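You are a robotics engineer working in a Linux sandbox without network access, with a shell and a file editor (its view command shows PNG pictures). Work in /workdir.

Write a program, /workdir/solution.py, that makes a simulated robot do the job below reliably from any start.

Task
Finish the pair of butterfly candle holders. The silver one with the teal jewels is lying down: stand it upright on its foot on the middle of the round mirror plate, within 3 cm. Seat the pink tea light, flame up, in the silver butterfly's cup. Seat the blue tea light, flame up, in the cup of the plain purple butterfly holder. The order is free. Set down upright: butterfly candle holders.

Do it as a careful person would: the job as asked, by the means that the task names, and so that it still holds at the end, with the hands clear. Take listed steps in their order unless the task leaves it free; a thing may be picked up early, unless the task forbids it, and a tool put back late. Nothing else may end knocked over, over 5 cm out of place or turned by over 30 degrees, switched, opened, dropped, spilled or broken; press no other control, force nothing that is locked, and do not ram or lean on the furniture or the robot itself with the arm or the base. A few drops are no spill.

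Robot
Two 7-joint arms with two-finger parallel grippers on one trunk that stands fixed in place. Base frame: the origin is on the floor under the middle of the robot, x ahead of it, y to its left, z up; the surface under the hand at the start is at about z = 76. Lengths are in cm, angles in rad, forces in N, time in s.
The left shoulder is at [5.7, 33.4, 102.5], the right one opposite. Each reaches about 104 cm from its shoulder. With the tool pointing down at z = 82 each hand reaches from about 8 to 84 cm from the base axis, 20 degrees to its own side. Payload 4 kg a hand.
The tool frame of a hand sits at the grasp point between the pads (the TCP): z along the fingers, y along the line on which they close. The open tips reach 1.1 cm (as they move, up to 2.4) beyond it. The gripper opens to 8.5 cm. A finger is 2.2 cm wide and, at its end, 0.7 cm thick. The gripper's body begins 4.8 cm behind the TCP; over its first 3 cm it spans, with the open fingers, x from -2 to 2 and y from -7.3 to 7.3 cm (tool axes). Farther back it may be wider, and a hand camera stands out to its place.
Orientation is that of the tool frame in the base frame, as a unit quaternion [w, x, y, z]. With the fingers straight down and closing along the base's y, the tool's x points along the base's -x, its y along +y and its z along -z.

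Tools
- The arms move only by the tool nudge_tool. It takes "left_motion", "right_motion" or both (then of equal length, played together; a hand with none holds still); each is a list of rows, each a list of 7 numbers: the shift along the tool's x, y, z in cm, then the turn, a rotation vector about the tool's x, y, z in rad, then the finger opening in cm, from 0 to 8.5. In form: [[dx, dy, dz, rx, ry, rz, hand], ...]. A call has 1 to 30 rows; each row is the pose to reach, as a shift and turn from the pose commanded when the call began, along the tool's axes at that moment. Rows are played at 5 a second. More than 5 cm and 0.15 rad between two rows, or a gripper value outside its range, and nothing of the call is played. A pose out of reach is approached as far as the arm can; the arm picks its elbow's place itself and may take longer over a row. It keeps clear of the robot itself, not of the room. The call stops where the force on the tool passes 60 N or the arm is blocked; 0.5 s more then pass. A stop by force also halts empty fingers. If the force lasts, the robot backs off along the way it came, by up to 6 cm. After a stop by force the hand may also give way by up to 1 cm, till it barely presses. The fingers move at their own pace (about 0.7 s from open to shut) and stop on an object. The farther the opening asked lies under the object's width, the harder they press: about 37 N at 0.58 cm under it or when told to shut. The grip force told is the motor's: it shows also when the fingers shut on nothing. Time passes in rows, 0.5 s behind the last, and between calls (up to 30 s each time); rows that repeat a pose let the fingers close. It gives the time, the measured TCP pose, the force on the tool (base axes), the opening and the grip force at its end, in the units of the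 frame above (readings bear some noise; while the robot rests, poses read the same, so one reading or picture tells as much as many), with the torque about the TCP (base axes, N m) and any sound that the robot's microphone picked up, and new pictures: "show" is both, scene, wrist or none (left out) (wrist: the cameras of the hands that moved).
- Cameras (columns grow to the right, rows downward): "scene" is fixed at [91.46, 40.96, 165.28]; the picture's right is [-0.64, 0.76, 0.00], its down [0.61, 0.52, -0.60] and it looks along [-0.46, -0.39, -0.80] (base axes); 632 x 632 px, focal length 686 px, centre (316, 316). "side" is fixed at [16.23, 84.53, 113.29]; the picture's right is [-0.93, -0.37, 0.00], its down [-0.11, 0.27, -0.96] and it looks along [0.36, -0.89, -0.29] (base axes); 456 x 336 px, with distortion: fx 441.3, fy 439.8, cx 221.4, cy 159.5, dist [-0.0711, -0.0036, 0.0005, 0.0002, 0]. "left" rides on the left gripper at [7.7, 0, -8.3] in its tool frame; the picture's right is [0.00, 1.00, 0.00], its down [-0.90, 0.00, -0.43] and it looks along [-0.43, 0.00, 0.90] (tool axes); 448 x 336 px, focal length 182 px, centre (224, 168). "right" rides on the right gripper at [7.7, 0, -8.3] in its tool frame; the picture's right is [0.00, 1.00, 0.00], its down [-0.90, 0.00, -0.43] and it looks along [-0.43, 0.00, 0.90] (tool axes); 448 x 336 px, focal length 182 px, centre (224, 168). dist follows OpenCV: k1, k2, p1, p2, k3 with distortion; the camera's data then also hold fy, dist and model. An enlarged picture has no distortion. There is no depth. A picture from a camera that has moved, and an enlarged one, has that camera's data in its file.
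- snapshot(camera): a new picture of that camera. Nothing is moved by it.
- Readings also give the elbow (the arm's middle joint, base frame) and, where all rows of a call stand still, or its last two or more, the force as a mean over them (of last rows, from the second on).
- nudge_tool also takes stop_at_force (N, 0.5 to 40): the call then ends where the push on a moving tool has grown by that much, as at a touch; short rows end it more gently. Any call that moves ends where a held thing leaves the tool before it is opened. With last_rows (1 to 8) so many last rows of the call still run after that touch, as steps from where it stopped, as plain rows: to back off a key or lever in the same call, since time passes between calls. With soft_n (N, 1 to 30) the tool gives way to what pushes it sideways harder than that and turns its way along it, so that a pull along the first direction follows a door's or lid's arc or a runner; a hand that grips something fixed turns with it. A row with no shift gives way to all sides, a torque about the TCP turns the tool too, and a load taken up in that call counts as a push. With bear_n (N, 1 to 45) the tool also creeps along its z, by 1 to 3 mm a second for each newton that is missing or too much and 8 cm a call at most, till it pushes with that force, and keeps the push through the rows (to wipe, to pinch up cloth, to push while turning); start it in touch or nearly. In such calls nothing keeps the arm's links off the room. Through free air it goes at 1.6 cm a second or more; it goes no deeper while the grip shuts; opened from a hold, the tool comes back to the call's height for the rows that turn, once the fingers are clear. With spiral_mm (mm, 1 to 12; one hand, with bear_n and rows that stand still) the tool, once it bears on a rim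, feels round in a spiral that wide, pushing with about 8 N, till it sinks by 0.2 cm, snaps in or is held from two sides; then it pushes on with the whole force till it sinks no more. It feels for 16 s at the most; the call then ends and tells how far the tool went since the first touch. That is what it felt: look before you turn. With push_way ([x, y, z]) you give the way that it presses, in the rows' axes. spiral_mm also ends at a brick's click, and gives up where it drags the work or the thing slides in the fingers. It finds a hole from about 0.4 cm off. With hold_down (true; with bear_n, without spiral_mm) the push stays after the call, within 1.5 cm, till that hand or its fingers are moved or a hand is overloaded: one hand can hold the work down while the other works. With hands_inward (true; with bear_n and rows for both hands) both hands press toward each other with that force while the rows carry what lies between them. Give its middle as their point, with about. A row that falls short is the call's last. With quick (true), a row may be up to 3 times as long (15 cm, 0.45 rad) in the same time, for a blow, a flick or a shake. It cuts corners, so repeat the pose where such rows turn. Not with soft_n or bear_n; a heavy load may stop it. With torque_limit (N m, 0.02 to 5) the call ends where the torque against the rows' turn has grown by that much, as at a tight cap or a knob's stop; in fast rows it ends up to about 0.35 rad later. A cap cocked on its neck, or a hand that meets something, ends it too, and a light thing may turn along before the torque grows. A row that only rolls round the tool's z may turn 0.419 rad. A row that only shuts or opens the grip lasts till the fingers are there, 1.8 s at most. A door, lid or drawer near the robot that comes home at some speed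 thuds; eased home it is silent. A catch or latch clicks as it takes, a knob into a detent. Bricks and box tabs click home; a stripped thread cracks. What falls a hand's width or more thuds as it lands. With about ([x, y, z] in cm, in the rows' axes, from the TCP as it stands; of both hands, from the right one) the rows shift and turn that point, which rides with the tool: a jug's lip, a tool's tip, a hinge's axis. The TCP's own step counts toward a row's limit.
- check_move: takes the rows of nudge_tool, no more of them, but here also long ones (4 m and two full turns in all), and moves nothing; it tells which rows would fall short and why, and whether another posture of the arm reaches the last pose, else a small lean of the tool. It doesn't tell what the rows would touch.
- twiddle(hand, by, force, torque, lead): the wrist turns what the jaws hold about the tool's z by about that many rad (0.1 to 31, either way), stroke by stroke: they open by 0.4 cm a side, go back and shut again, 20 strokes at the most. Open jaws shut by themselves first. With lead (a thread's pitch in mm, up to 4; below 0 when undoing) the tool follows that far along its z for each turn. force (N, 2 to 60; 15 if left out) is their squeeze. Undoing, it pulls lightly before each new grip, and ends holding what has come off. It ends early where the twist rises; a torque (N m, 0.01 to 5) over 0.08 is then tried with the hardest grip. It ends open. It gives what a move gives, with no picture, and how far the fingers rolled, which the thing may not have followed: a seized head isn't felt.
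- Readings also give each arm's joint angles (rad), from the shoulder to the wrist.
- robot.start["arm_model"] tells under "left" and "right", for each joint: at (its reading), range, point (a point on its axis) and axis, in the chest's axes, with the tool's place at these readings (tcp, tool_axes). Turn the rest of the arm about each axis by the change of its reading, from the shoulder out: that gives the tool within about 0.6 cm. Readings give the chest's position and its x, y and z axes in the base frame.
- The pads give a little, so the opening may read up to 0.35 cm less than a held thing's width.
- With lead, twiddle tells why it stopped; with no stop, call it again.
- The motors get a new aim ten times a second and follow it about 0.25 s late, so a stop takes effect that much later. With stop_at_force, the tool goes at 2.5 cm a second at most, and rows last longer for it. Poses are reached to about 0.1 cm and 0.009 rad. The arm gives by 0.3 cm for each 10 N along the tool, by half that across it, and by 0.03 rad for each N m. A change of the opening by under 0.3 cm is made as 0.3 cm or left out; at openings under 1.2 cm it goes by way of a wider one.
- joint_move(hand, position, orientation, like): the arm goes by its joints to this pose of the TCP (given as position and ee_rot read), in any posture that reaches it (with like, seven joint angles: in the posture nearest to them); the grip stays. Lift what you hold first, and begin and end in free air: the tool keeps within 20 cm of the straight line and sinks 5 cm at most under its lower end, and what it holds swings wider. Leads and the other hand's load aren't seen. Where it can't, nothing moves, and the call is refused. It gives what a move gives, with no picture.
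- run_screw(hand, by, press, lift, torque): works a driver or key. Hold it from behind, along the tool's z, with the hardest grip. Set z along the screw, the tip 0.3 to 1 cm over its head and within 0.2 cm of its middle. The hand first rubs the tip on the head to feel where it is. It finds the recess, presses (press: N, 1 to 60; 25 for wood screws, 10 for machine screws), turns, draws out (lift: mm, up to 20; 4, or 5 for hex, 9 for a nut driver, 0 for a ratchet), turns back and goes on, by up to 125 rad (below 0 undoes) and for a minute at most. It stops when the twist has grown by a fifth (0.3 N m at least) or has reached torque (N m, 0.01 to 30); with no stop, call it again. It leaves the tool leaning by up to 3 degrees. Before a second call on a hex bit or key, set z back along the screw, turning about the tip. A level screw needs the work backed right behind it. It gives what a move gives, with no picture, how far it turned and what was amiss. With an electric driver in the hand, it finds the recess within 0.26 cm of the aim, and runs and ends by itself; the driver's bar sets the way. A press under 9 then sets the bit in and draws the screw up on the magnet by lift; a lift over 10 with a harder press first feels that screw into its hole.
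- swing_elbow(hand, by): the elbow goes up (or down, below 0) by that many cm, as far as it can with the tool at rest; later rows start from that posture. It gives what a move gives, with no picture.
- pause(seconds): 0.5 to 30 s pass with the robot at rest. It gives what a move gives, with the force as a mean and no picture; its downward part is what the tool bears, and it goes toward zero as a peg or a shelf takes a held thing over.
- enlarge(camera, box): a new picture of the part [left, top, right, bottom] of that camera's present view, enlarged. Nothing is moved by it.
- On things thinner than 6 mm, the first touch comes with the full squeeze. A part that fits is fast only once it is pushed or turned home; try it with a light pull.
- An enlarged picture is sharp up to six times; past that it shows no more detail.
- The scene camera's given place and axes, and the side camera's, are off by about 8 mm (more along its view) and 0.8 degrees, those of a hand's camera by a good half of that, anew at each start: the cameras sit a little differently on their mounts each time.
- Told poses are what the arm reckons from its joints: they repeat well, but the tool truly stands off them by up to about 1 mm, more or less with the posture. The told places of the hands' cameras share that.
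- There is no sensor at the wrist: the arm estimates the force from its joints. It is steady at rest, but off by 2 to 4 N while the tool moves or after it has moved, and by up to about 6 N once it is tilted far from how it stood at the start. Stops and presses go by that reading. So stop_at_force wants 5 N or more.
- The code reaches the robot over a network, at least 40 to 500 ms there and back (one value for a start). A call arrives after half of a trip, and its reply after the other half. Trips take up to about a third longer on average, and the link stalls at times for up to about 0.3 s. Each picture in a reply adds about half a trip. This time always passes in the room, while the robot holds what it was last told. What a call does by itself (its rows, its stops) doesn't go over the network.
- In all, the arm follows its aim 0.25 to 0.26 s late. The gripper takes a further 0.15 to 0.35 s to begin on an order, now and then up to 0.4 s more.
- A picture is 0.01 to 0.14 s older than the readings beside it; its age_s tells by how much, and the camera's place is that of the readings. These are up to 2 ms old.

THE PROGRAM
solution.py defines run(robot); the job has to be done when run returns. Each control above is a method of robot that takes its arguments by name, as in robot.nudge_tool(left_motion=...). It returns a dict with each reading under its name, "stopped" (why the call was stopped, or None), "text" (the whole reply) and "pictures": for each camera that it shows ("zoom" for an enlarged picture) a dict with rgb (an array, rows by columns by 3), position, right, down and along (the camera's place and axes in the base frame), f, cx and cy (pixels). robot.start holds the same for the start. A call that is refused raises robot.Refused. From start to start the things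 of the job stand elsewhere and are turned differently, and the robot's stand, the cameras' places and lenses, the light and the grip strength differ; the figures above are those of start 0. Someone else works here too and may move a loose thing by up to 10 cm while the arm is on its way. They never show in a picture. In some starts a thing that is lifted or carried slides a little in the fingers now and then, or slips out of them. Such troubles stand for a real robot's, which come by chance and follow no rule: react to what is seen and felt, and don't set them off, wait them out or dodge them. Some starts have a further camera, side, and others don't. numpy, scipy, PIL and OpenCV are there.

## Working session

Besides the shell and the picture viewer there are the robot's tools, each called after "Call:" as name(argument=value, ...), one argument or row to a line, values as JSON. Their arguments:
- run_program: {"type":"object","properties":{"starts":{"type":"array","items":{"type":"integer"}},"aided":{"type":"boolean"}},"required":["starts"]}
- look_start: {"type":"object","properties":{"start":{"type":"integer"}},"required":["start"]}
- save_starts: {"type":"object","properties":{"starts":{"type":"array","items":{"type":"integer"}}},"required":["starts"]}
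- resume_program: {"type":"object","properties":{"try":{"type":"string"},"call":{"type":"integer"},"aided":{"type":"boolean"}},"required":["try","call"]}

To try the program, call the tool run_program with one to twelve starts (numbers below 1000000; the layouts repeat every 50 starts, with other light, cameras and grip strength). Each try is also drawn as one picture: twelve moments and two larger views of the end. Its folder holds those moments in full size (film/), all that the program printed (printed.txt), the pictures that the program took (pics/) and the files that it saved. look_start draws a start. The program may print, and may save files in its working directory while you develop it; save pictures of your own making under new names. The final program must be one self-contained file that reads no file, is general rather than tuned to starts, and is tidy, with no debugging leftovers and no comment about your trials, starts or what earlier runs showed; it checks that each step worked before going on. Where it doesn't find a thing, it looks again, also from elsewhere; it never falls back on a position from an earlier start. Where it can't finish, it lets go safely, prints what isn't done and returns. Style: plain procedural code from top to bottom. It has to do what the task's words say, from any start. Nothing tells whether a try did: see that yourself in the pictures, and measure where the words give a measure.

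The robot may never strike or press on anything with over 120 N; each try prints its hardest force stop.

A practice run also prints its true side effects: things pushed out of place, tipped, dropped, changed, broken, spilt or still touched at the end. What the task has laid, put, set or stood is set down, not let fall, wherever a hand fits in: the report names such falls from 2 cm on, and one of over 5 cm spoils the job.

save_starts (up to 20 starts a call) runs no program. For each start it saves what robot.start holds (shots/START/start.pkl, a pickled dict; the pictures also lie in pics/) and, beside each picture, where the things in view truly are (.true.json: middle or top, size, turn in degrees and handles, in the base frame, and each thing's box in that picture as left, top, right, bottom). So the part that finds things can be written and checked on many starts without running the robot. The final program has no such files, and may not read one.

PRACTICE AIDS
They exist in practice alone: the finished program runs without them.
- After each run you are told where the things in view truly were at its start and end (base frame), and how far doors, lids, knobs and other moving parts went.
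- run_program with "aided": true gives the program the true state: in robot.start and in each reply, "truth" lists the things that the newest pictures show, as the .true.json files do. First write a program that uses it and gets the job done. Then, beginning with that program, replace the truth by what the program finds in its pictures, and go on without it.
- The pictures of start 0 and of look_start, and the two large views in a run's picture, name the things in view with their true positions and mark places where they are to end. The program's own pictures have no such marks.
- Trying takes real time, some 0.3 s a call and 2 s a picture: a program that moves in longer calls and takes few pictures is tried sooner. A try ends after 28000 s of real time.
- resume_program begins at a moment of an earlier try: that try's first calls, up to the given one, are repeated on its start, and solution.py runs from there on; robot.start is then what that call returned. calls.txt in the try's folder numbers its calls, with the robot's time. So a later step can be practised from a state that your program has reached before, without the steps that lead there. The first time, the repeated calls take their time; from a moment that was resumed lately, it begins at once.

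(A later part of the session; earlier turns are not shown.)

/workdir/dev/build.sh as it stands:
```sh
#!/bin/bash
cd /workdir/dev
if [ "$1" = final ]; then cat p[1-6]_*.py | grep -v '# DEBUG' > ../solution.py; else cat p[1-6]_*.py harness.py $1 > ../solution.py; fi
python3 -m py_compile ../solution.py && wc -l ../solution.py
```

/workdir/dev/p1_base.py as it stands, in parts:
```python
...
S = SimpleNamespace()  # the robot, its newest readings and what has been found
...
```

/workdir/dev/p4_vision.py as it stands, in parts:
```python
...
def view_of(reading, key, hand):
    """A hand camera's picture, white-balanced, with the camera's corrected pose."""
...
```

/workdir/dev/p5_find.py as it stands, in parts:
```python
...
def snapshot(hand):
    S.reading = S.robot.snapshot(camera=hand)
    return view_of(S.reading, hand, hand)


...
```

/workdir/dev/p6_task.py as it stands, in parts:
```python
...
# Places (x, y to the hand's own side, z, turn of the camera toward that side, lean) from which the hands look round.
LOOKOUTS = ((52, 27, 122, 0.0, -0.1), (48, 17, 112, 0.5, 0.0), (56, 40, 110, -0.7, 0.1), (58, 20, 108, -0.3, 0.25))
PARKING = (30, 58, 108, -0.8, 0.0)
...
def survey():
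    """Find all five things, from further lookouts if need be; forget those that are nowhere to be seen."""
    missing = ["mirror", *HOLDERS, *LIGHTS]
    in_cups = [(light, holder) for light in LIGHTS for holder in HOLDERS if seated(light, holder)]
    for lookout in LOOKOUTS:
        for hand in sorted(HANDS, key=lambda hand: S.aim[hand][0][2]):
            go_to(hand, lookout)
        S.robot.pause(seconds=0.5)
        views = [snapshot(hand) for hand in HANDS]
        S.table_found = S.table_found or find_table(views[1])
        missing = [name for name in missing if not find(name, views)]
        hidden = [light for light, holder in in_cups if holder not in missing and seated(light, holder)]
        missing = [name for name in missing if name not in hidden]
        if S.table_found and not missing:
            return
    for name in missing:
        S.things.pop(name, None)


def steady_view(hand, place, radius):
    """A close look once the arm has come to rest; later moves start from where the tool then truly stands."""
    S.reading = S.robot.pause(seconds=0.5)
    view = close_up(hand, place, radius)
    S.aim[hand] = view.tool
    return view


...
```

```bash
cd /workdir && cat dev/p4_vision.py dev/p5_find.py
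```

```text
# ---------------------------------------------------------------- fitting outlines to pictures

# Hue (the angle of log red/green, log blue/green) and least saturation of each thing's colour.
TINTS = {"pink": (0.42, 0.06), "purple": (1.24, 0.08), "blue": (2.38, 0.06), "silver": (3.0, 0.10)}


def told_pose(picture):
    axes = np.column_stack([picture[axis] for axis in ("right", "down", "along")])
    return np.array(picture["position"], float), rotmat(rotvec(axes))


def view_of(reading, key, hand):
    """A hand camera's picture, white-balanced, with the camera's corrected pose."""
    picture, camera = reading["pictures"][key], S.cameras[hand]
    tool = compose(told_pose(picture), invert(camera.told))
    rgb = cv2.GaussianBlur((picture["rgb"] / camera.white).astype(np.float32), (0, 0), 0.9)
    return SimpleNamespace(hand=hand, pose=compose(tool, camera.mount), tool=tool, gap=reading[hand + "_finger_gap"],
                           f=picture["f"], centre=np.array([picture["cx"], picture["cy"]]) - 0.5,
                           rgb=rgb, slopes=np.gradient(rgb, axis=(1, 0)), tints={})


def project(view, points):
    local = (points - view.pose[0]) @ view.pose[1]
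    return local[..., :2] / np.maximum(local[..., 2:], 0.5) * view.f + view.centre


def pixels_per_cm(view, point):
    return view.f / max((point - view.pose[0]) @ view.pose[1][:, 2], 1.0)


def sample(image, pixels):
    return cv2.remap(image, pixels.astype(np.float32), None, cv2.INTER_LINEAR)


def tint_map(view, name):
    """How much each pixel has the colour of the thing, from 0 to 1."""
    if name not in view.tints:
        if name in TINTS:
            hue, least = TINTS[name]
            red, green, blue = np.log(view.rgb + 8).transpose(2, 0, 1)
            chroma = (red - green + 1j * (blue - green)) * np.exp(-1j * hue)
            tint = (chroma.real - 1.6 * np.abs(chroma.imag) - least) / 0.1
        else:
            tint = (130 - view.rgb.mean(2)) / 70
        view.tints[name] = np.clip(tint, 0, 1).astype(np.float32)
    return view.tints[name]


def in_sight(view, points):
    """Which points lie in the picture and not behind the camera's own fingers."""
    pixels = project(view, points)
    seen = ((pixels > 2) & (pixels < np.array(view.rgb.shape[1::-1]) - 3)).all(-1)
    eye, local = apply(invert(view.tool), view.pose[0]), apply(invert(view.tool), points)
    tip = 2.45 - 1.3 * (view.gap / OPEN) ** 2
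    for face in (1.1, 0.0, -1.1):
        share = (eye[0] - face) / np.maximum(eye[0] - local[..., 0], 1e-3)
        _, y, z = np.moveaxis(eye + share[..., None] * (local - eye), -1, 0)
        aside = np.abs(y) - view.gap / 2
        seen &= (share > 1) | (z > tip) | (z > -4.6) & ((aside < 0) | (aside > 0.9 + 1.2 * (tip - z)))
    return seen


def edge_points(points, tangents, inside, tinted):
    """Rows of an outline: a point, the edge's direction, a point inside, and whether the thing's colour ends there."""
    return np.column_stack([*np.broadcast_arrays(points, tangents, inside), np.broadcast_to(tinted, len(points))])


def outline_pixels(view, pose, outline):
    """Where the outline's points lie in the picture, and their outward normals there."""
    points = apply(pose, outline[:, :3])
    pixels = project(view, points)
    normals = unit((project(view, points + 0.02 * outline[:, 3:6] @ pose[1].T) - pixels)[..., ::-1] * (1, -1) + 1e-9)
    outward = ((pixels - project(view, apply(pose, outline[:, 6:9]))) * normals).sum(-1, keepdims=True)
    return pixels, np.where(outward < 0, -normals, normals)


def edge_belief(view, name, pixels, normals, place):
    """The strength of an edge with these normals at the pixels, the belief in it, and how far the thing's colour ends there."""
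    right, down = (sample(slope, pixels) for slope in view.slopes)
    across = ((right * normals[..., :1] + down * normals[..., 1:]) ** 2).mean(-1)
    along = ((right * normals[..., 1:] - down * normals[..., :1]) ** 2).mean(-1)
    strength = np.sqrt(np.maximum(across - 3 * along, 0))
    tint, aside = tint_map(view, name), max(2.0, 0.16 * pixels_per_cm(view, place)) * normals
    colour_ends = np.clip(2 * (sample(tint, pixels - aside) - sample(tint, pixels + aside)), 0, 1)
    return strength, strength / (strength + 3), colour_ends


def twisted(pose, twist, pivot):
    """The pose turned by twist[3:] about the pivot and shifted by twist[:3]."""
    R = rotmat(twist[3:])
    return pivot + twist[:3] + R @ (pose[0] - pivot), R @ pose[1]


def fit(view, name, shape, pose, freedom, reach, pivot=None):
    """Move the pose by the twists in `freedom` (one likely error each) till its outline lies on the picture's edges.

    Returns the pose and the share of the outline that is borne out.  Edges are sought `reach` pixels far.
    """
    rng, size = np.random.default_rng(0), len(freedom)
    pivot, x = pose[0] if pivot is None else pivot, np.zeros(size)
    for reach in (reach, max(reach / 3, 4), 4):
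        now = twisted(pose, x @ freedom, pivot)
        outline = shape(view, now)
        if len(outline) < 12:
            return pose, 0.0
        pixels, normals = outline_pixels(view, now, outline)
        offsets = np.arange(-int(reach) - 1, int(reach) + 1.1, 0.5)
        lines = pixels[:, None] + offsets[:, None] * normals[:, None]
        strength, belief, colour_ends = edge_belief(view, name, lines, normals[:, None], now[0])
        belief *= np.where(outline[:, 9:] > 0, colour_ends, 1)
        before, here, after = strength[:, :-2], strength[:, 1:-1], strength[:, 2:]
        row, column = np.nonzero((here > before) & (here >= after) & (belief[:, 1:-1] > 0.2))
        if len(row) < 12:
            return pose, 0.0
        found = offsets[column + 1] + 0.25 * ((before - after) / (before - 2 * here + after - 1e-6))[row, column]
        weight = belief[row, column + 1]
        J = np.column_stack([((project(view, apply(twisted(pose, (x + 0.01 * e) @ freedom, pivot), outline[:, :3]))
                               - pixels) * normals).sum(1) / 0.01 for e in np.eye(size)])[row]
        draws = rng.choice(len(row), (600, min(size + 1, 5)), p=weight ** 3 / (weight ** 3).sum())
        A = J[draws].transpose(0, 2, 1)
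        steps = np.linalg.solve(A @ J[draws] + np.eye(size), A @ found[draws, None] - x[:, None])[..., 0]
        steps[0] = 0
        support = np.exp(-0.5 * ((steps @ J.T - found) / (1 + reach / 20)) ** 2) @ weight
        step = steps[np.argmax(support - 0.5 * ((x + steps) ** 2).sum(1))]
        for width in (2.0, 1.5, 1.0, 1.0, 1.0):
            trust = weight * np.exp(-0.5 * ((J @ step - found) / width) ** 2)
            step = np.linalg.solve(J.T @ (trust[:, None] * J) + np.eye(size), J.T @ (trust * found) - x)
        x = x + step
    return twisted(pose, x @ freedom, pivot), trust.sum() / len(outline)


def likely_poses(view, name, shape, poses, shifts, slack, count=4):
    """Of the poses, each moved by each of the shifts, those whose outlines lie best within `slack` pixels of edges."""
    grid = np.dstack(np.meshgrid(np.arange(view.rgb.shape[1]), np.arange(view.rgb.shape[0])))
    disc = cv2.getStructuringElement(cv2.MORPH_ELLIPSE, (2 * int(slack) + 1,) * 2)
    maps = np.zeros((2, 16, *grid.shape[:2]), np.float32)
    for k, normal in enumerate(circle(1, count=16)[:, :2].astype(np.float32)):
        _, belief, colour_ends = edge_belief(view, name, grid, normal, poses[0][0])
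        for tinted, response in enumerate((belief, belief * colour_ends)):
            maps[tinted, k, 1:-1, 1:-1] = cv2.blur(cv2.dilate(response, disc), (3, 3))[1:-1, 1:-1]
    ranked = []
    for pose in poses:
        outline = shape(view, pose)
        outline = outline[np.random.default_rng(0).permutation(len(outline))[:160]]
        normals = outline_pixels(view, pose, outline)[1]
        sector = np.floor(np.arctan2(normals[:, 1], normals[:, 0]) * 8 / np.pi).astype(int)
        pixels = project(view, apply(pose, outline[:, :3]) + shifts[:, None])
        column, row = np.moveaxis(np.clip(pixels + 0.5, 0, grid[-1, -1]).astype(int), -1, 0)
        score = maps[outline[:, 9].astype(int), sector, row, column].sum(1) / (len(outline) + 15)
        ranked.append((score.max(), shifted(pose, shifts[score.argmax()])))
    return [pose for _, pose in sorted(ranked, key=lambda entry: -entry[0])[:count]]


def shifts_within(reach, step, axes=2):
    """A grid of shifts over the table, or through space."""
    line = np.arange(-int(reach / step), int(reach / step) + 1) * step
    return np.stack(np.meshgrid(line, line, line if axes == 3 else [0.0]), -1).reshape(-1, 3)


def freedom_of(shift=(0, 0, 0), swing=(0, 0, 0), axes=np.eye(3)):
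    """Twists along and about the axes, of the given sizes."""
    twists = np.diag(np.r_[shift, swing].astype(float))
    return (twists @ np.kron(np.eye(2), axes.T))[twists.any(1)]


# ---------------------------------------------------------------- outlines of the things

def polyline(corners, spacing):
    """Evenly spaced points on the line through the corners, and its direction there."""
    corners = np.asarray(corners, float)
    way = np.r_[0, np.cumsum(np.linalg.norm(np.diff(corners, axis=0), axis=1))]
    at = np.arange(spacing / 2, way[-1], spacing)
    ahead, behind = (np.column_stack([np.interp(at + d, way, c) for c in corners.T]) for d in (0.04, -0.04))
    return (ahead + behind) / 2, unit(ahead - behind)


def lathe(profile, eye, count, tinted, creases=True):
    """The visible edges of a convex body of revolution round the z axis; the profile is (radius, height) going up."""
    radius, height = np.transpose(profile)
    out, up = np.diff(height), -np.diff(radius)
    ring, inside = circle(1, count=count), (0, 0, (height[0] + height[-1]) / 2)
    facing = out[:, None] * (ring @ eye - radius[:-1, None]) + (up * (eye[2] - height[:-1]))[:, None] > 0
    parts = []
    for k in range(1, len(profile) - 1):
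        border = facing[k - 1] != facing[k]
        edge = edge_points(radius[k] * ring + height[k] * UP, np.cross(UP, ring), inside, border & tinted)
        parts.append(edge[border | facing[k] & creases])
    for k in np.nonzero(out > 0.25)[0]:
        cosine = (radius[k] - up[k] * (eye[2] - height[k]) / out[k]) / np.hypot(*eye[:2])
        for side in (1, -1) if abs(cosine) < 1 else ():
            ends = [(radius[i], 0, height[i]) for i in (k, k + 1)] @ turn("z", heading_of(eye) + side * np.arccos(cosine)).T
            parts.append(edge_points(*polyline(ends, 0.2), inside, tinted))
    return np.vstack(parts)


def behind_wings(eye, points):
    """Which points, in a holder's frame, the wings hide from the eye."""
    hidden = np.zeros(len(points), bool)
    for side in (1, -1):
        hinge, out = on_wing([(0, 0), (1, 0)], side)
        normal = np.cross(out - hinge, UP)
        near, far = (eye - hinge) @ normal, (points - hinge) @ normal
        crossing = eye + (points - eye) * (near / (near - far + 1e-9))[:, None] - hinge
        flat = np.column_stack([crossing @ (out - hinge), crossing[:, 2]])
        for i in np.nonzero((near * far < 0) & (np.abs(far) > 0.05))[0]:
            hidden[i] |= cv2.pointPolygonTest(WING_OUTLINE.astype(np.float32), tuple(flat[i]), False) > 0
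    return hidden


def hand_shape(view, pose):
    """The edges of the open finger pads and of the palm."""
    edges = [((0.862, 4.92, 1.09), (0.862, 4.35, 1.09), (0, 4.6, 0)), ((0.55, 4.25, 1.09), (-0.8, 4.25, 1.09), (0, 4.6, 0)),
             ((-1.066, 4.25, 0.5), (-1.066, 4.25, -2.2), (0, 4.6, -1)), ((0.862, 5.058, 0.3), (0.862, 5.058, 0.95), (0, 4.6, 0)),
             ((1.03, 1.45, -4.81), (1.03, 0.88, -4.81), (1, 1, -5.5)), ((1.03, 0.7, -4.834), (1.03, 0.15, -4.982), (1, 0.4, -5.5))]
    return np.vstack([edge_points(*polyline(np.array(edge[:2]) * (1, side, 1), 0.09), np.array(edge[2]) * (1, side, 1), True)
                      for edge in edges for side in (1, -1)])


def table_shape(view, pose):
    """From the table's near right corner: its two edges, the dark tray and the glue gun's mat."""
    lines = [[(0, 110), (0, 0), (60, 0)], [(27.3, 32.5), (27.3, 19.8), (33.9, 19.8), (33.9, 32.5), (27.3, 32.5)],
             [(46.2, 38.8), (27.5, 38.1), (26.8, 61.8), (45.3, 62.5)]]
    outline = np.vstack([edge_points(*polyline(np.pad(line, ((0, 0), (0, 1))), 1.3), UP, False) for line in lines])
    return outline[in_sight(view, apply(pose, outline[:, :3]))]


def light_outline(eye):
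    body = [(0, 0.03), (LIGHT_RADIUS, 0.03), (LIGHT_RADIUS, 1.6), (1.79, LIGHT_HEIGHT), (0, LIGHT_HEIGHT)]
    flame = [(0.2, 2.05), (0.427, 2.377), (0.3, 3.0), (0.05, FLAME_HEIGHT), (0, FLAME_HEIGHT)]
    body, flame = lathe(body, eye, 60, True), lathe(flame, eye, 20, False, False)
    share = (LIGHT_HEIGHT - eye[2]) / (flame[:, 2] - eye[2])
    under = np.linalg.norm(eye[:2] + share[:, None] * (flame[:, :2] - eye[:2]), axis=1) < LIGHT_RADIUS
    return np.vstack([body, flame[(flame[:, 2] < 3.5) & ~(under & (eye[2] < LIGHT_HEIGHT))]])


def holder_outline(name, eye):
    ring, cup, tinted = circle(1, count=72), np.array([0, CUP_Y, CUP_RIM]), name == "purple"
    flat, along = polyline(WING_OUTLINE[2:-1], 0.35)
    parts = [edge_points(FOOT_RADIUS * ring + 0.04 * UP, np.cross(UP, ring), 0 * UP, tinted)]
    if eye[2] > CUP_RIM + 0.3 * np.hypot(*eye[:2]):
        parts.append(edge_points(cup + CUP_RADIUS * ring, np.cross(UP, ring), cup, False))
    for side in (1, -1):
        points = on_wing(flat, side)
        parts.append(edge_points(points, on_wing(flat + along, side) - points,
                                 on_wing(flat + 0.3 * along[:, ::-1] * (1, -1), side), tinted))
    if name == "silver":
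        facing = (eye - JEWELS) * np.column_stack([np.sign(JEWELS[:, 0]) * np.tan(WING_FOLD), -np.ones(len(JEWELS)), 0 * JEWELS[:, 2]])
        jewels = JEWELS[facing.sum(1) > 0]
        across = unit(np.cross(jewels - eye, (0.3, 0.2, 1)))
        upward = unit(np.cross(jewels - eye, across))
        parts += [edge_points(jewels + 0.2 * (c * across + s * upward), c * upward - s * across, jewels, True)
                  for c, s, _ in circle(1, count=4)]
    return np.vstack(parts)


def shape_of(name):
    """The function that gives what a view shows of the thing's outline at a pose."""
    def shape(view, pose):
        eye = apply(invert(pose), view.pose[0])
        if name == "mirror":
            ring = circle(1, count=90)
            outline = edge_points(MIRROR_RADIUS * ring + MIRROR_HEIGHT * UP, np.cross(UP, ring), MIRROR_HEIGHT * UP, False)
        else:
            outline = light_outline(eye) if name in LIGHTS else holder_outline(name, eye)
        points = apply(pose, outline[:, :3])
        seen = in_sight(view, points)
        for other, place in {**S.things, name: pose}.items():
            if other in HOLDERS and np.linalg.norm(place[0] - pose[0]) < 25:
                local = apply(invert(place), points)
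                own_jewel = (other == name == "silver") & (outline[:, 9] > 0)
                seen &= own_jewel | ~behind_wings(apply(invert(place), view.pose[0]), local)
                if name in LIGHTS:
                    seen &= (np.hypot(local[:, 0], local[:, 1] - CUP_Y) > CUP_RADIUS + 0.3) | (local[:, 2] > CUP_RIM)
            elif other == S.held and name not in LIGHTS:
                seen &= sample(tint_map(view, other), project(view, points)[None])[0] < 0.5
        return outline[seen]
    return shape


# ---------------------------------------------------------------- finding the things

# The share of a thing's outline that has to be borne out for it to count as seen.
SURE = {"table": 0.25, "mirror": 0.3, "purple": 0.3, "silver": 0.25, "blue": 0.3, "pink": 0.3}
# How a thing can lie on a flat top, as the direction in its own frame that points up.
LIGHT_RESTS = unit(np.array([(0, 0, 1), (-1, 0, 0), (-0.748, 0, -0.664)], float))
HOLDER_RESTS = unit(np.array([(0, 0, 1), (0, -0.9205, -0.3907), (0, 0.987, -0.16),
                              (0.776, -0.628, 0.051), (-0.776, -0.628, 0.051)], float))


def calibrate(hand, reading):
    """Find the colour of the light and, from the open fingers, how the hand's camera truly sits."""
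    rgb = reading["pictures"][hand]["rgb"].reshape(-1, 3).astype(float)
    white = np.median(rgb[(rgb.mean(1) > np.median(rgb.mean(1))) & (rgb.max(1) < 250)], axis=0)
    told = compose(invert(tool_pose(hand, reading)), told_pose(reading["pictures"][hand]))
    S.cameras[hand] = SimpleNamespace(white=white / white[1], told=told, mount=told)
    view = view_of(reading, hand, hand)
    rough = likely_poses(view, "hand", hand_shape, [view.tool], shifts_within(2.2, 0.16, 3), 3)[0]
    seen, share = fit(view, "hand", hand_shape, rough, freedom_of([0.4] * 3, [0.005] * 3), 9, view.pose[0])
    S.cameras[hand].mount = compose(invert(seen), view.pose)
    return share


def snapshot(hand):
    S.reading = S.robot.snapshot(camera=hand)
    return view_of(S.reading, hand, hand)


def close_up(hand, place, radius):
    """An enlarged view of what lies within the radius round the place."""
    whole = S.robot.start["pictures"][hand]
    size = np.array(whole["rgb"].shape[1::-1])
    view = SimpleNamespace(pose=compose(tool_pose(hand), S.cameras[hand].mount), f=whole["f"],
                           centre=np.array([whole["cx"], whole["cy"]]))
    half = size / 2 * np.clip(2 * radius * pixels_per_cm(view, place) / size[1], 1 / 6, 1)
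    centre = np.clip(project(view, place), half, size - half)
    S.reading = S.robot.enlarge(camera=hand, box=np.r_[centre - half, centre + half].round().astype(int).tolist())
    return view_of(S.reading, "zoom", hand)


def rests_of(name):
    return LIGHT_RESTS if name in LIGHTS else HOLDER_RESTS[:1 if name == "mirror" else None]


def resting(name, up, heading, place):
    """The pose of the thing with the direction `up` of its frame pointing up and its middle over the place."""
    R = turn("z", heading) @ rotmat(np.cross(up, UP) / np.sinc(np.arccos(up[2]) / np.pi))
    origin = np.r_[(place - middle_of(name, (np.zeros(3), R)))[:2], TABLE_Z]
    if name == "mirror":
        return origin, R
    if "mirror" in S.things and np.linalg.norm(origin - S.things["mirror"][0]) < MIRROR_RADIUS - 1:
        origin[2] += MIRROR_HEIGHT
    for holder in HOLDERS if name in LIGHTS else ():
        if holder in S.things and np.linalg.norm((origin - cup_of(S.things[holder]))[:2]) < 1.2:
            origin[2] = cup_of(S.things[holder])[2]
    return origin - (cloud_of(name) @ R[2]).min() * UP, R


def nearest_rest(name, pose):
    """The pose in which the thing would lie flat that is most like this one."""
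    if name in LIGHTS:
        up = LIGHT_RESTS[np.abs(np.arccos(LIGHT_RESTS[:, 2]) - tilt_of(pose)).argmin()]
        return resting(name, up, heading_of(pose[1][:, 2]) * (up[2] < 1), middle_of(name, pose))
    up = rests_of(name)[(rests_of(name) @ pose[1][2]).argmax()]
    spin = pose[1] @ resting(name, up, 0, pose[0])[1].T
    return resting(name, up, np.arctan2(spin[1, 0] - spin[0, 1], spin[0, 0] + spin[1, 1]), middle_of(name, pose))


def refine(view, name, pose, reach):
    """Fit a roughly known pose, as lying flat unless the picture clearly says otherwise; the pose and its share."""
    shape, pivot = shape_of(name), middle_of(name, pose)
    reach = max(reach * pixels_per_cm(view, pivot), 5)
    flat, share = fit(view, name, shape, nearest_rest(name, pose), freedom_of([0.4, 0.4, 0.06], [0.004, 0.004, 0.08]), reach, pivot)
    if name != "mirror" and share < 0.6:
        free, free_share = fit(view, name, shape, pose, freedom_of([0.4] * 3, [0.12] * 3), 1.5 * reach, pivot)
        if free_share > share + 0.1:
            return free, free_share
    return flat, share


def track(view, name, reach):
    """The pose and the share of a thing that should lie within `reach` of where it was last seen."""
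    pose, scale = S.things[name], pixels_per_cm(view, S.things[name][0])
    step = max(reach / 12, 1 / scale)
    rough = likely_poses(view, name, shape_of(name), [pose], shifts_within(reach, step), 1 + step * scale)[0]
    return refine(view, name, rough, 0.3)


def search(view, name, place, reach):
    """The pose and the share of a thing that lies somehow within `reach` of the place."""
    scale, best = pixels_per_cm(view, place), (None, 0.0)
    step = max(reach / 18, 1.5 / scale)
    for up in rests_of(name):
        count = 48 if name in HOLDERS else 1 if up[2] == 1 else 24
        poses = [resting(name, up, 2 * np.pi * k / count, place) for k in range(count)]
        for rough in likely_poses(view, name, shape_of(name), poses, shifts_within(reach, step), 1 + 0.5 * step * scale):
            found = refine(view, name, rough, 0.6)
            best = found if found[1] > best[1] else best
        if best[1] > SURE[name] + 0.15 and name in HOLDERS:
            break
    return best


def on_table(view, pixels, height):
    """Where the pixels' rays meet the level `height` over the table."""
    rays = np.column_stack([(pixels - view.centre) / view.f, np.ones(len(pixels))]) @ view.pose[1].T
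    return view.pose[0] + rays * (TABLE_Z + height - view.pose[0][2]) / np.minimum(rays[:, 2:], -0.05)


def colour_places(view, name):
    """(Liking, place) for the patches of the thing's colour within the arms' reach."""
    height, size = (4.0, 3.0) if name in HOLDERS else (1.5, 1.3)
    grid = np.dstack(np.meshgrid(np.arange(-10, 54, 0.5), np.arange(0, 160, 0.5), [height])) + S.corner
    density = cv2.GaussianBlur(sample(tint_map(view, name), project(view, grid)), (0, 0), 2 * size)
    peaks = (density == ndimage.maximum_filter(density, 15)) & (density > (0.01 if name == "silver" else 0.12))
    around = cv2.GaussianBlur(density, (0, 0), 4 * size)
    return list(zip((density - around)[peaks], grid[peaks]))


def mirror_places(view):
    """(Liking, place) for the circles of the mirror's size."""
    tiles = [(S.corner + (x, y, 0), np.eye(3)) for x in (10, 22, 34) for y in range(30, 130, 12)]
    tiles = [tile for tile in tiles if in_sight(view, tile[0])]
    poses = likely_poses(view, "mirror", shape_of("mirror"), tiles, shifts_within(6.5, 0.3), 1) if tiles else []
    return [(share, pose[0]) for pose, share in (refine(view, "mirror", pose, 0.5) for pose in poses)]


def best_hands(views, place):
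    """The hands whose cameras have the place in sight, the nearer one first."""
    views = [view for view in views if in_sight(view, place + circle(2.0, count=6)).all()]
    return [view.hand for view in sorted(views, key=lambda view: np.linalg.norm(view.pose[0] - place))]


def find(name, views):
    """Look for the thing where it was last seen, then wherever something like it shows; keep its pose if found."""
    radius = {"mirror": 9.0, "purple": 11.0, "silver": 11.0}.get(name, 4.5)
    places = []
    if name in S.things:
        places.append(middle_of(name, S.things[name]))
        for hand in best_hands(views, places[0]):
            view = close_up(hand, places[0], radius)
            reach = 0.8 * pixels_per_cm(view, places[0])
            if fit(view, name, shape_of(name), S.things[name], freedom_of([0.25] * 3), reach)[1] > SURE[name] + 0.1:
                return True
    likely = [entry for view in views for entry in (mirror_places(view) if name == "mirror" else colour_places(view, name))]
    for _, place in sorted(likely, key=lambda entry: -entry[0]):
        if all(np.linalg.norm((place - other)[:2]) > 0.35 * radius for other in places):
            places.append(place)
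    best = (None, 0.0)
    for place in places[:6]:
        reach = {"silver": 10.0, "purple": 5.0}.get(name, 2.5)
        for hand in best_hands(views, place):
            found = search(close_up(hand, place, radius + 0.4 * reach), name, place, reach)
            best = found if found[1] > best[1] else best
            if best[1] > SURE[name] + 0.1:
                S.things[name] = best[0]
                return True
    if best[1] > SURE[name]:
        S.things[name] = best[0]
    return best[1] > SURE[name]


def find_table(view):
    """Find the table's near right corner, which tells where the fixed things on it stand."""
    rough = likely_poses(view, "table", table_shape, [(S.corner, np.eye(3))], shifts_within(18, 0.3), 1)[0]
    pose, share = fit(view, "table", table_shape, rough, freedom_of([1, 1, 0], [0, 0, 0.005]), 5)
    if share > SURE["table"]:
        S.corner = pose[0]
    return share > SURE["table"]
```

```bash
cd /workdir && cat dev/harness.py dev/off.py dev/tile.py dev/lg.py dev/t1.py
```

```text
# ======== practice harness
import pickle, builtins, time as _time
np.set_printoptions(precision=2,suppress=True,linewidth=170)
NAMES={'silver':'jewelled butterfly candle holder','purple':'plain butterfly candle holder','mirror':'mirror candle plate','pink':'pink battery tea light','blue':'blue battery tea light'}
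H=SimpleNamespace(truth={},log=[],tag='',fresh=set())
def poses_of(truth):
    T={t['name']:t for t in truth if 'centre' in t}; out={}
    for k,n in NAMES.items():
        if n not in T: continue
        t=T[n]; R=Rotation.from_euler('ZX',[t['yaw'],-t['tilt']],degrees=True).as_matrix()
        out[k]=(np.array(t['centre'])-R[:,2]*{'silver':5.35,'purple':5.35,'mirror':0.15}.get(k,1.85),R)
    return out
def say(*a):
    with open('log.txt','a') as f: builtins.print('%4.0f'%S.reading['time_s'],*a,file=f)
def print(*a): say('PRINT',*a); builtins.print(*a)
def err(name,pose):
    if name not in H.truth or pose is None: return ''
    t=H.truth[name]; d=middle_of(name,pose)-middle_of(name,t)
    a=np.degrees(np.linalg.norm(rotvec(pose[1]@t[1].T)) if name in HOLDERS else np.arccos(np.clip(pose[1][:,2]@t[1][:,2],-1,1)))
    return 'err %s %.1fdeg%s'%(d,a,' BAD' if np.linalg.norm(d)>0.9 or a>7 else '')+('' if name in H.fresh else ' (stale)')
def wrap(fname,after=None,before=None):
    f=globals()[fname]
    def g(*a,**k):
        if before: before(*a,**k)
        r=f(*a,**k)
        if after: after(r,*a,**k)
        return r
    globals()[fname]=g
def _view(v,reading,key,hand):
    tr=poses_of(reading.get('truth',[])); H.truth.update(tr); H.fresh=set(tr); v.index=len(H.log)
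    p=dict(reading['pictures'][key]); p['rgb']=cv2.imencode('.png',p['rgb'])[1]
    H.log.append(dict(hand=hand,pic=p,gap=v.gap,tool=tool_pose(hand,reading),truth=dict(H.truth),fresh=H.fresh,things=dict(S.things),held=S.held,corner=S.corner,calls=[],q={h:reading[h+'_joint angles'] for h in HANDS},raw=[t for t in reading.get('truth',[]) if t['name'] in NAMES.values()]))
wrap('view_of',_view)
def _rec(kind):
    def f(r,view,name,*a):
        H.log[view.index]['calls'].append((kind,name,a,r)); say('   ',kind,name,view.hand[0],'#%d'%view.index,'share %.2f'%r[1],err(name,r[0]))
    return f
wrap('track',_rec('track')); wrap('search',_rec('search'))
wrap('find',lambda r,name,views:say('  find',name,r,middle_of(name,S.things[name]) if r else '','tilt %.2f'%tilt_of(S.things[name]) if r else '',err(name,S.things.get(name))))
wrap('find_table',lambda r,v:say('  table',r,S.corner,S.corner[:2]-(H.truth['silver'][0][:2]-(40.1,89.5)) if 'silver' in H.truth else ''))
wrap('calibrate',lambda r,h,rd:say('calib',h,'%.2f'%r,S.cameras[h].mount[0]-S.cameras[h].told[0]))
def _hold(r,job,view):
    H.log[view.index]['calls'].append(('hold',job.name,(job.grip,job.width),job.held)); g=invert(job.grip)
    say('    hold',job.name,'#%d'%view.index,'gap',view.gap,job.held[0]-g[0],np.degrees(rotvec(job.held[1]@g[1].T)),err(job.name,S.things[job.name]))
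wrap('measure_hold',_hold)
wrap('transfer',before=lambda j:say('JOB',j.name,j.hand,'into',j.into,'score %.2f chain %.2f cost %.2f'%(j.score,j.chain,j.cost),'goal',j.goal[0],round(np.degrees(heading_of(j.goal[1][:,1]))),'cpu %.0f'%_time.process_time()))
wrap('let_go',before=lambda j:say('  let go at',tool_pose(j.hand)[0]-put_pose(j)[0],S.reading['stopped']))
wrap('set_aside',before=lambda j:say('  SET ASIDE'))
wrap('travel',before=lambda h,r,p:S.held and say('  BY JOINTS',len(r)))
wrap('joint_route',lambda r,h,g,*a:r is None and say('  NO ROUTE',h,joints(h).tolist(),g.tolist()))
wrap('move',lambda r,h,*a,**k:r and say('    stop',h,r[:90],tool_pose(h)[0],S.reading[h+'_force']))
_run=run
def run(robot):
    try: _run(robot)
    except Exception:
        import traceback; say(traceback.format_exc()); raise
    finally: say('END cpu %.0f'%_time.process_time()); pickle.dump(H.log,open('views.pkl','wb'))
import pickle,json,glob,time,sys,os
src=''.join(open(f).read() for f in sorted(glob.glob('/workdir/dev/p[0-9]_*.py')))
exec(src)
np.set_printoptions(precision=2,suppress=True,linewidth=160)
def truth_of(s):
    T={}
    for f in glob.glob(f'/workdir/shots/{s}/pics/*.true.json'):
        for t in json.load(open(f))['things']:
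            if 'centre' in t: T[t['name']]=t
    return T
NAMES={'silver':'jewelled butterfly candle holder','purple':'plain butterfly candle holder','mirror':'mirror candle plate','pink':'pink battery tea light','blue':'blue battery tea light'}
def poses_of(T):
    out={}
    for k,n in NAMES.items():
        if n not in T: continue
        t=T[n]; R=Rotation.from_euler('ZX',[t['yaw'],-t['tilt']],degrees=True).as_matrix()
        out[k]=(np.array(t['centre'])-R[:,2]*{'silver':5.35,'purple':5.35,'mirror':0.15}.get(k,1.85),R)
    return out
def load(s):
    d=pickle.load(open(f'/workdir/shots/{s}/start.pkl','rb'))
    S.robot=SimpleNamespace(start=d); S.reading=d; S.things=poses_of(truth_of(s)); S.corner=np.r_[S.things['silver'][0][:2]-(40.1,89.5),76]
    S.planned={}; S.gap={h:8.5 for h in HANDS}; S.aim={h:tool_pose(h) for h in HANDS}
import tile
S.cameras={}
def draw(view,pose,outline,im=None,col=(255,0,0),k=2):
    if im is None: im=cv2.resize(np.clip(view.rgb,0,255).astype(np.uint8),None,fx=k,fy=k,interpolation=cv2.INTER_CUBIC)
    if len(outline):
        for u in project(view,apply(pose,outline[:,:3])): cv2.circle(im,tuple(np.round(((u+0.5)*k-0.5)*8).astype(int).tolist()),7,col,-1,cv2.LINE_AA,3)
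    return im
def logs(pattern):
    for d in sorted(glob.glob('/workdir/runs/'+pattern)):
        try: L=pickle.load(open(d+'/log.pkl','rb'))
        except Exception: continue
        def rd(e): h=e['hand']; return {'pictures':{h:e['pic']},h+'_finger_gap':e['gap'],h+'_position':e['tool'][0],h+'_ee_rot':np.roll(Rotation.from_matrix(e['tool'][1]).as_quat(),1)}
        for e in L:
            if e['tag']=='startfingers': calibrate(e['hand'],rd(e))
        for i,e in enumerate(L):
            if 'hand' in e: yield d.split('/')[-1]+'/%d'%i,e['tag'],(lambda e=e:view_of(rd(e),e['hand'],e['hand'])),e['truth']
def tune(obs,make,P,sig,rounds=6,width=1.0):
    """obs: list of [view,name,pose0,freedom]; make(P)->shape"""
    P=np.array(P,float); P0=P.copy(); sig=np.array(sig,float); m=len(P); xs=[]
    for v,name,pose,fr in obs:
        p,q=fit(v,name,make(P),pose,fr,12); w=rotvec(p[1]@pose[1].T); xs.append(np.linalg.lstsq(fr.T,np.r_[p[0]-pose[0],w],rcond=None)[0])
    for it in range(rounds):
        H=np.diag(1/sig**2); g=(P0-P)/sig**2; keep=[]; tot=[]
        for (v,name,pose,fr),x in zip(obs,xs):
            now=twisted(pose,x@fr,pose[0]); ol=make(P)(v,now); u,n=outline_pixels(v,now,ol); off=np.arange(-5,5.1,0.5)
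            st,be,ce=edge_belief(v,name,u[:,None]+off[:,None]*n[:,None],n[:,None],now[0]); be*=np.where(ol[:,9:]>0,ce,1)
            b,h,a=st[:,:-2],st[:,1:-1],st[:,2:]; r,c=np.nonzero((h>b)&(h>=a)&(be[:,1:-1]>0.2)); f=off[c+1]+0.25*((b-a)/(b-2*h+a-1e-6))[r,c]
            w=be[r,c+1]*np.exp(-0.5*(f/(width*(2 if it<rounds//2 else 1)))**2); tot.append(w.sum()/len(ol))
            Jx=np.column_stack([((project(v,apply(twisted(pose,(x+0.01*e)@fr,pose[0]),ol[:,:3]))-u)*n).sum(1)/0.01 for e in np.eye(len(x))])[r]
            cols=[]
            for e in np.eye(m):
                for d in (1e-4,-1e-4,1e-6):
                    o2=make(P+d*e)(v,now)
                    if len(o2)==len(ol): break
                cols.append(((project(v,apply(now,o2[:,:3]))-u)*n).sum(1)/d if len(o2)==len(ol) else 0*u[:,0])
            Jp=np.column_stack(cols)[r]; A=np.linalg.inv(Jx.T@(w[:,None]*Jx)+np.eye(len(x))); B=Jx.T@(w[:,None]*Jp); gx=Jx.T@(w*f)-x
            H+=Jp.T@(w[:,None]*Jp)-B.T@A@B; g+=Jp.T@(w*f)-B.T@A@gx; keep.append((A,B,gx))
        dP=np.linalg.solve(H,g); P+=dP
        for x,(A,B,gx) in zip(xs,keep): x+=A@(gx-B@dP)
    print('P',P.round(3).tolist(),'\nsd',np.sqrt(np.diag(np.linalg.inv(H))).round(3).tolist(),'share',np.percentile(tot,[0,50,100]))
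    return P,[twisted(pose,x@fr,pose[0]) for (v,name,pose,fr),x in zip(obs,xs)]
import cv2,numpy as np
def tile(ims,n,path,w=None):
    ims=[i if i.ndim==3 else np.dstack([i]*3) for i in ims]
    if w: ims=[cv2.resize(i,(w,int(round(w*i.shape[0]/i.shape[1]))),interpolation=cv2.INTER_AREA if w<i.shape[1] else cv2.INTER_CUBIC) for i in ims]
    H=max(i.shape[0] for i in ims); W=max(i.shape[1] for i in ims)
    ims=[cv2.copyMakeBorder(i,0,H-i.shape[0],0,W-i.shape[1],cv2.BORDER_CONSTANT) for i in ims]
    while len(ims)%n: ims.append(ims[0]*0)
    cv2.imwrite(path,np.vstack([np.hstack(ims[i:i+n]) for i in range(0,len(ims),n)])[:,:,::-1])
import pickle,sys,cv2,tile,glob
# lg.py RUNGLOB ncols width tagprefix...
ims=[]
for d in sorted(glob.glob('../runs/'+sys.argv[1])):
    try: L=pickle.load(open(d+'/log.pkl','rb'))
    except Exception: continue
    for i,e in enumerate(L):
        if any(e['tag'].startswith(t) for t in sys.argv[4:]):
            im=e['pic']['rgb'].copy(); cv2.putText(im,d.split('/')[-1][4:]+' %d '%i+e['tag'],(3,14),0,0.5,(255,0,0),1); ims.append(im)
print(len(ims),set(i.shape for i in ims))
tile.tile(ims,int(sys.argv[2]),'a.png',int(sys.argv[3]))
exec(open('off.py').read())
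for s in (0,5):
    load(s); th=dict(S.things); c=S.corner; t=time.time(); prepare(S.robot); print('prep',time.time()-t,S.parked)
    for L in LOOKOUTS+(PARKING,):
        for h in HANDS:
            S.planned={HANDS[h=='left']:station(HANDS[h=='left'],L)[1][0]}; p,q=station(h,L); S.planned={}; t=time.time(); r=joint_route(h,q[0]); print(L,h,q[0],comfort(h,q[:1],8.5),None if r is None else len(r),round(time.time()-t,2))
    v=view_of(S.reading,'right','right'); print(find_table(v),S.corner-c); S.corner=c
    for n in ('purple','silver','blue','pink'): print(n,[(round(a,2),p) for h in HANDS for a,p in colour_places(view_of(S.reading,h,h),n)],th[n][0])
    t=time.time(); print(mirror_places(v),th['mirror'][0],time.time()-t)
    S.things=th; t=time.time(); j=next_job(); print(j.name,j.hand,j.score,time.time()-t)
```

```bash
cd /workdir && sed -i 's/(58, 20, 108, -0.3, 0.25))/(56, 24, 114, -0.2, 0.15))/' dev/p6_task.py && dev/build.sh && cd dev && timeout 500 python3 t1.py 2>&1 | head -14
```

```text
1434 ../solution.py
prep 0.9544882774353027 {'left': array([-1.  ,  0.1 , -0.21,  1.65,  0.02,  1.4 , -1.56]), 'right': array([-1.  ,  0.1 , -0.21,  1.65,  0.02,  1.4 , -1.56])}
(52, 27, 122, 0.0, -0.1) left [-0.22  0.4  -0.69  0.88  0.3   1.84  2.82] [0.8] 25 0.19
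(52, 27, 122, 0.0, -0.1) right [-0.22  0.4  -0.69  0.88  0.3   1.84  2.82] [0.8] 25 0.18
(48, 17, 112, 0.5, 0.0) left [-0.18  0.47 -0.95  1.2   0.38  1.65  1.96] [1.] 25 0.17
(48, 17, 112, 0.5, 0.0) right [-0.2   0.48 -0.99  1.2   0.4   1.66  1.94] [1.] 25 0.18
(56, 40, 110, -0.7, 0.1) left [ 0.39  0.67  1.13  1.    2.63 -1.8   1.22] [0.96] 25 0.17
(56, 40, 110, -0.7, 0.1) right [ 0.35  0.63  0.99  1.    2.71 -1.77  1.16] [1.] 25 0.16
(56, 24, 114, -0.2, 0.15) left [-0.01  0.69 -0.57  0.65  0.35  2.02  2.99] [0.1] 25 0.22
(56, 24, 114, -0.2, 0.15) right [-0.01  0.69 -0.58  0.65  0.35  2.02  2.99] [0.1] 25 0.18
(30, 58, 108, -0.8, 0.0) left [-1.    0.1  -0.21  1.65  0.02  1.4  -1.56] [1.] 25 0.17
(30, 58, 108, -0.8, 0.0) right [-1.    0.1  -0.21  1.65  0.02  1.4  -1.56] [1.] 25 0.18
True [0.15 0.08 0.  ]
purple [(np.float32(0.39), array([ 49.46, -26.77,  80.  ]))] [ 50.5  -27.3   76.05]
silver [(np.float32(0.07), array([71.46, 20.23, 80.  ])), (np.float32(0.05), array([ 86.46, -43.77,  80.  ])), (np.float32(0.09), array([71.96, 14.23, 80.  ]))] [80.06 14.73 79.89]
```

Call:
run_program(
  starts=[1,3],
  aided=true,
)

```text
start 1: the program crashed; ended at 12 s after 6 calls; force stops 0; side effects: none; picture: runs/011_start1/film.png
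truly, at the start (base frame, cm): jewelled butterfly candle holder middle [72.9, 10.3, 77.8], turned 154.0 degrees; mirror candle plate top [44.9, 5.3, 76.3], turned -24.0 degrees; pink battery tea light middle [49.6, 20.4, 77.8], turned 63.0 degrees; tea light cup top [75.1, 14.7, 79.0], turned 154.0 degrees; blue battery tea light middle [54.5, 41.8, 77.8], turned -49.0 degrees; plain holder cup top [55.2, -34.7, 76.4], turned -91.0 degrees; seven-stone rhinestone strip middle [64.0, 39.1, 76.1], turned -86.0 degrees; seven-stone rhinestone strip middle [66.0, 39.3, 76.1], turned -86.0 degrees; seven-stone rhinestone strip middle [68.0, 39.4, 76.1], turned -86.0 degrees; spare rhinestone sheet middle [69.0, 39.5, 76.0], turned -86.0 degrees; wax gem picker middle [69.0, 31.5, 76.3], turned -4.0 degrees; tweezers leg middle [67.0, 28.3, 76.4], turned to -0.0 degrees (shut 0.0, open 4.0); tweezers middle [67.7, 27.9, 76.5], turned 7.0 degrees; seven-stone rhinestone strip middle [70.0, 39.6, 76.1], turned -86.0 degrees; seven-stone rhinestone strip middle [72.0, 39.7, 76.1], turned -86.0 degrees; seven-stone rhinestone strip middle [74.0, 39.8, 76.1], turned -86.0 degrees
truly, at the end (base frame, cm): jewelled butterfly candle holder middle [72.9, 10.3, 77.8], turned 154.0 degrees; mirror candle plate top [44.9, 5.3, 76.3], turned -24.0 degrees; pink battery tea light middle [49.6, 20.4, 77.8], turned 63.0 degrees; tea light cup top [75.1, 14.7, 79.0], turned 154.0 degrees; blue battery tea light middle [54.5, 41.8, 77.8], turned -49.0 degrees; plain holder cup top [55.2, -34.7, 76.4], turned -91.0 degrees; lamp arm middle [82.9, -36.1, 117.2], turned to 0.0 degrees (shut -60.0, open 60.0); glue gun switch middle [68.9, -28.6, 89.3], slid to 0.0 (shut 0.0, open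 0.7); hot glue stick middle [66.9, -29.0, 87.3], turned 10.0 degrees; glue gun trigger middle [70.8, -28.3, 83.8], slid to -0.0 (shut 0.0, open 0.8); cordless glue gun middle [72.6, -28.0, 82.5], turned 10.0 degrees; plain butterfly candle holder middle [54.4, -34.6, 81.4], turned -99.0 degrees
truly, parts that move: tweezers leg turns from 0 (shut) to 4 (open) degrees: -0 at the start, -0 to -0 on the way, -0 at the end; glue gun switch slides from 0 (shut) to 7 (open) mm: 0 at the start, 0 to 0 on the way, 0 at the end; glue gun trigger slides from 0 (shut) to 8 (open) mm: -0 at the start, -0 to -0 on the way, -0 at the end; lamp arm turns from -60 (shut) to 60 (open) degrees: 0 at the start, 0 to 0 on the way, 0 at the end
Traceback (most recent call last):
  File "solution.py", line 1431, in run
    try: _run(robot)
         ~~~~^^^^^^^
  File "solution.py", line 1360, in run
    survey()
    ~~~~~~^^
  File "solution.py", line 1140, in survey
    views = [snapshot(hand) for hand in HANDS]
             ~~~~~~~~^^^^^^
  File "solution.py", line 942, in snapshot
    return view_of(S.reading, hand, hand)
  File "solution.py", line 1402, in g
    r=f(*a,**k)
  File "solution.py", line 654, in view_of
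    return SimpleNamespace(hand=hand, pose=compose(tool, camera.mount), tool=tool, gap=reading[hand + "_finger_gap"],
                                                                                       ~~~~~~~^^^^^^^^^^^^^^^^^^^^^^
KeyError: 'left_finger_gap'

During handling of the above exception, another exception occurred:

Traceback (most recent call last):
  File "solution.py", line 1433, in run
    import traceback; say(traceback.format_exc()); raise
                      ~~~^^^^^^^^^^^^^^^^^^^^^^^^
  File "solution.py", line 1391, in say
    with open('log.txt','a') as f: builtins.print('%4.0f'%S.reading['time_s'],*a,file=f)
                                                          ~~~~~~~~~^^^^^^^^^^
KeyError: 'time_s'

During handling of the above exception, another exception occurred:

Traceback (most recent call last):
  File "solution.py", line 1434, in run
    finally: say('END cpu %.0f'%_time.process_time()); pickle.dump(H.log,open('views.pkl','wb'))
             ~~~^^^^^^^^^^^^^^^^^^^^^^^^^^^^^^^^^^^^^
  File "solution.py", line 1391, in say
    with open('log.txt','a') as f: builtins.print('%4.0f'%S.reading['time_s'],*a,file=f)
                                                          ~~~~~~~~~^^^^^^^^^^
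KeyError: 'time_s'

start 3: the program crashed; ended at 11 s after 6 calls; force stops 0; side effects: none; picture: runs/011_start3/film.png
truly, at the start (base frame, cm): jewelled butterfly candle holder middle [77.9, 10.3, 77.8], turned 154.0 degrees; mirror candle plate top [53.3, 12.6, 76.3], turned 159.0 degrees; pink battery tea light middle [44.4, 36.2, 77.8], turned -86.0 degrees; tea light cup top [80.1, 14.7, 79.0], turned 154.0 degrees; blue battery tea light middle [47.6, 42.2, 77.8], turned -94.0 degrees; plain holder cup top [52.4, -35.4, 76.4], turned 151.0 degrees; seven-stone rhinestone strip middle [69.0, 39.1, 76.1], turned -86.0 degrees; seven-stone rhinestone strip middle [71.0, 39.3, 76.1], turned -86.0 degrees; tweezers leg middle [72.0, 28.3, 76.4], turned to -0.0 degrees (shut 0.0, open 4.0); tweezers middle [72.7, 27.9, 76.5], turned 7.0 degrees; seven-stone rhinestone strip middle [73.0, 39.4, 76.1], turned -86.0 degrees; wax gem picker middle [74.0, 31.5, 76.3], turned -4.0 degrees; spare rhinestone sheet middle [74.0, 39.5, 76.0], turned -86.0 degrees; mirror candle plate middle [53.3, 12.6, 76.1], turned 159.0 degrees; seven-stone rhinestone strip middle [75.0, 39.6, 76.1], turned -86.0 degrees; seven-stone rhinestone strip middle [77.0, 39.7, 76.1], turned -86.0 degrees
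truly, at the end (base frame, cm): jewelled butterfly candle holder middle [77.9, 10.3, 77.8], turned 154.0 degrees; mirror candle plate top [53.3, 12.6, 76.3], turned 159.0 degrees; pink battery tea light middle [44.4, 36.2, 77.8], turned -86.0 degrees; tea light cup top [80.1, 14.7, 79.0], turned 154.0 degrees; blue battery tea light middle [47.6, 42.2, 77.8], turned -94.0 degrees; plain holder cup top [52.4, -35.4, 76.4], turned 151.0 degrees; lamp arm middle [87.9, -36.1, 117.2], turned to 0.0 degrees (shut -60.0, open 60.0); glue gun switch middle [73.9, -28.6, 89.3], slid to 0.0 (shut 0.0, open 0.7); hot glue stick middle [71.9, -29.0, 87.3], turned 10.0 degrees; plain butterfly candle holder middle [52.9, -34.7, 81.4], turned 143.0 degrees
truly, parts that move: tweezers leg turns from 0 (shut) to 4 (open) degrees: -0 at the start, -0 to -0 on the way, -0 at the end; glue gun switch slides from 0 (shut) to 7 (open) mm: 0 at the start, 0 to 0 on the way, 0 at the end; lamp arm turns from -60 (shut) to 60 (open) degrees: 0 at the start, 0 to 0 on the way, 0 at the end
Traceback (most recent call last):
  File "solution.py", line 1431, in run
    try: _run(robot)
         ~~~~^^^^^^^
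  File "solution.py", line 1360, in run
    survey()
    ~~~~~~^^
  File "solution.py", line 1140, in survey
    views = [snapshot(hand) for hand in HANDS]
             ~~~~~~~~^^^^^^
  File "solution.py", line 942, in snapshot
    return view_of(S.reading, hand, hand)
  File "solution.py", line 1402, in g
    r=f(*a,**k)
  File "solution.py", line 654, in view_of
    return SimpleNamespace(hand=hand, pose=compose(tool, camera.mount), tool=tool, gap=reading[hand + "_finger_gap"],
                                                                                       ~~~~~~~^^^^^^^^^^^^^^^^^^^^^^
KeyError: 'left_finger_gap'

During handling of the above exception, another exception occurred:

Traceback (most recent call last):
  File "solution.py", line 1433, in run
    import traceback; say(traceback.format_exc()); raise
                      ~~~^^^^^^^^^^^^^^^^^^^^^^^^
  File "solution.py", line 1391, in say
    with open('log.txt','a') as f: builtins.print('%4.0f'%S.reading['time_s'],*a,file=f)
                                                          ~~~~~~~~~^^^^^^^^^^
KeyError: 'time_s'

During handling of the above exception, another exception occurred:

Traceback (most recent call last):
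  File "solution.py", line 1434, in run
    finally: say('END cpu %.0f'%_time.process_time()); pickle.dump(H.log,open('views.pkl','wb'))
             ~~~^^^^^^^^^^^^^^^^^^^^^^^^^^^^^^^^^^^^^
  File "solution.py", line 1391, in say
    with open('log.txt','a') as f: builtins.print('%4.0f'%S.reading['time_s'],*a,file=f)
                                                          ~~~~~~~~~^^^^^^^^^^
KeyError: 'time_s'
```

```bash
cd /workdir && python3 - <<'E'
import re
p='dev/p5_find.py'; s=open(p).read()
s=s.replace('''    S.reading = S.robot.snapshot(camera=hand)
    return view_of(S.reading, hand, hand)
''','''    return view_of({**S.reading, **S.robot.snapshot(camera=hand)}, hand, hand)
''')
s=s.replace('''    S.reading = S.robot.enlarge(camera=hand, box=np.r_[centre - half, centre + half].round().astype(int).tolist())
    return view_of(S.reading, "zoom", hand)
''','''    box = np.r_[centre - half, centre + half].round().astype(int).tolist()
    return view_of({**S.reading, **S.robot.enlarge(camera=hand, box=box)}, "zoom", hand)
''')
open(p,'w').write(s)
p='dev/p6_task.py'; s=open(p).read()
s=s.replace('''        S.robot.pause(seconds=0.5)
        views''','''        S.reading = S.robot.pause(seconds=0.5)
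        views''').replace('(56, 24, 114, -0.2, 0.15))','(52, 26, 108, -0.2, 0.1))')
open(p,'w').write(s)
E
dev/build.sh; cd dev;  timeout 500 python3 t1.py 2>&1 | sed -n 8,9p
```

```text
1433 ../solution.py
(52, 26, 108, -0.2, 0.1) left [-0.36  0.64 -1.06  1.15  0.51  1.72  2.78] [1.] 25 0.17
(52, 26, 108, -0.2, 0.1) right [-0.38  0.67 -1.13  1.15  0.56  1.75  2.74] [1.] 25 0.19
```

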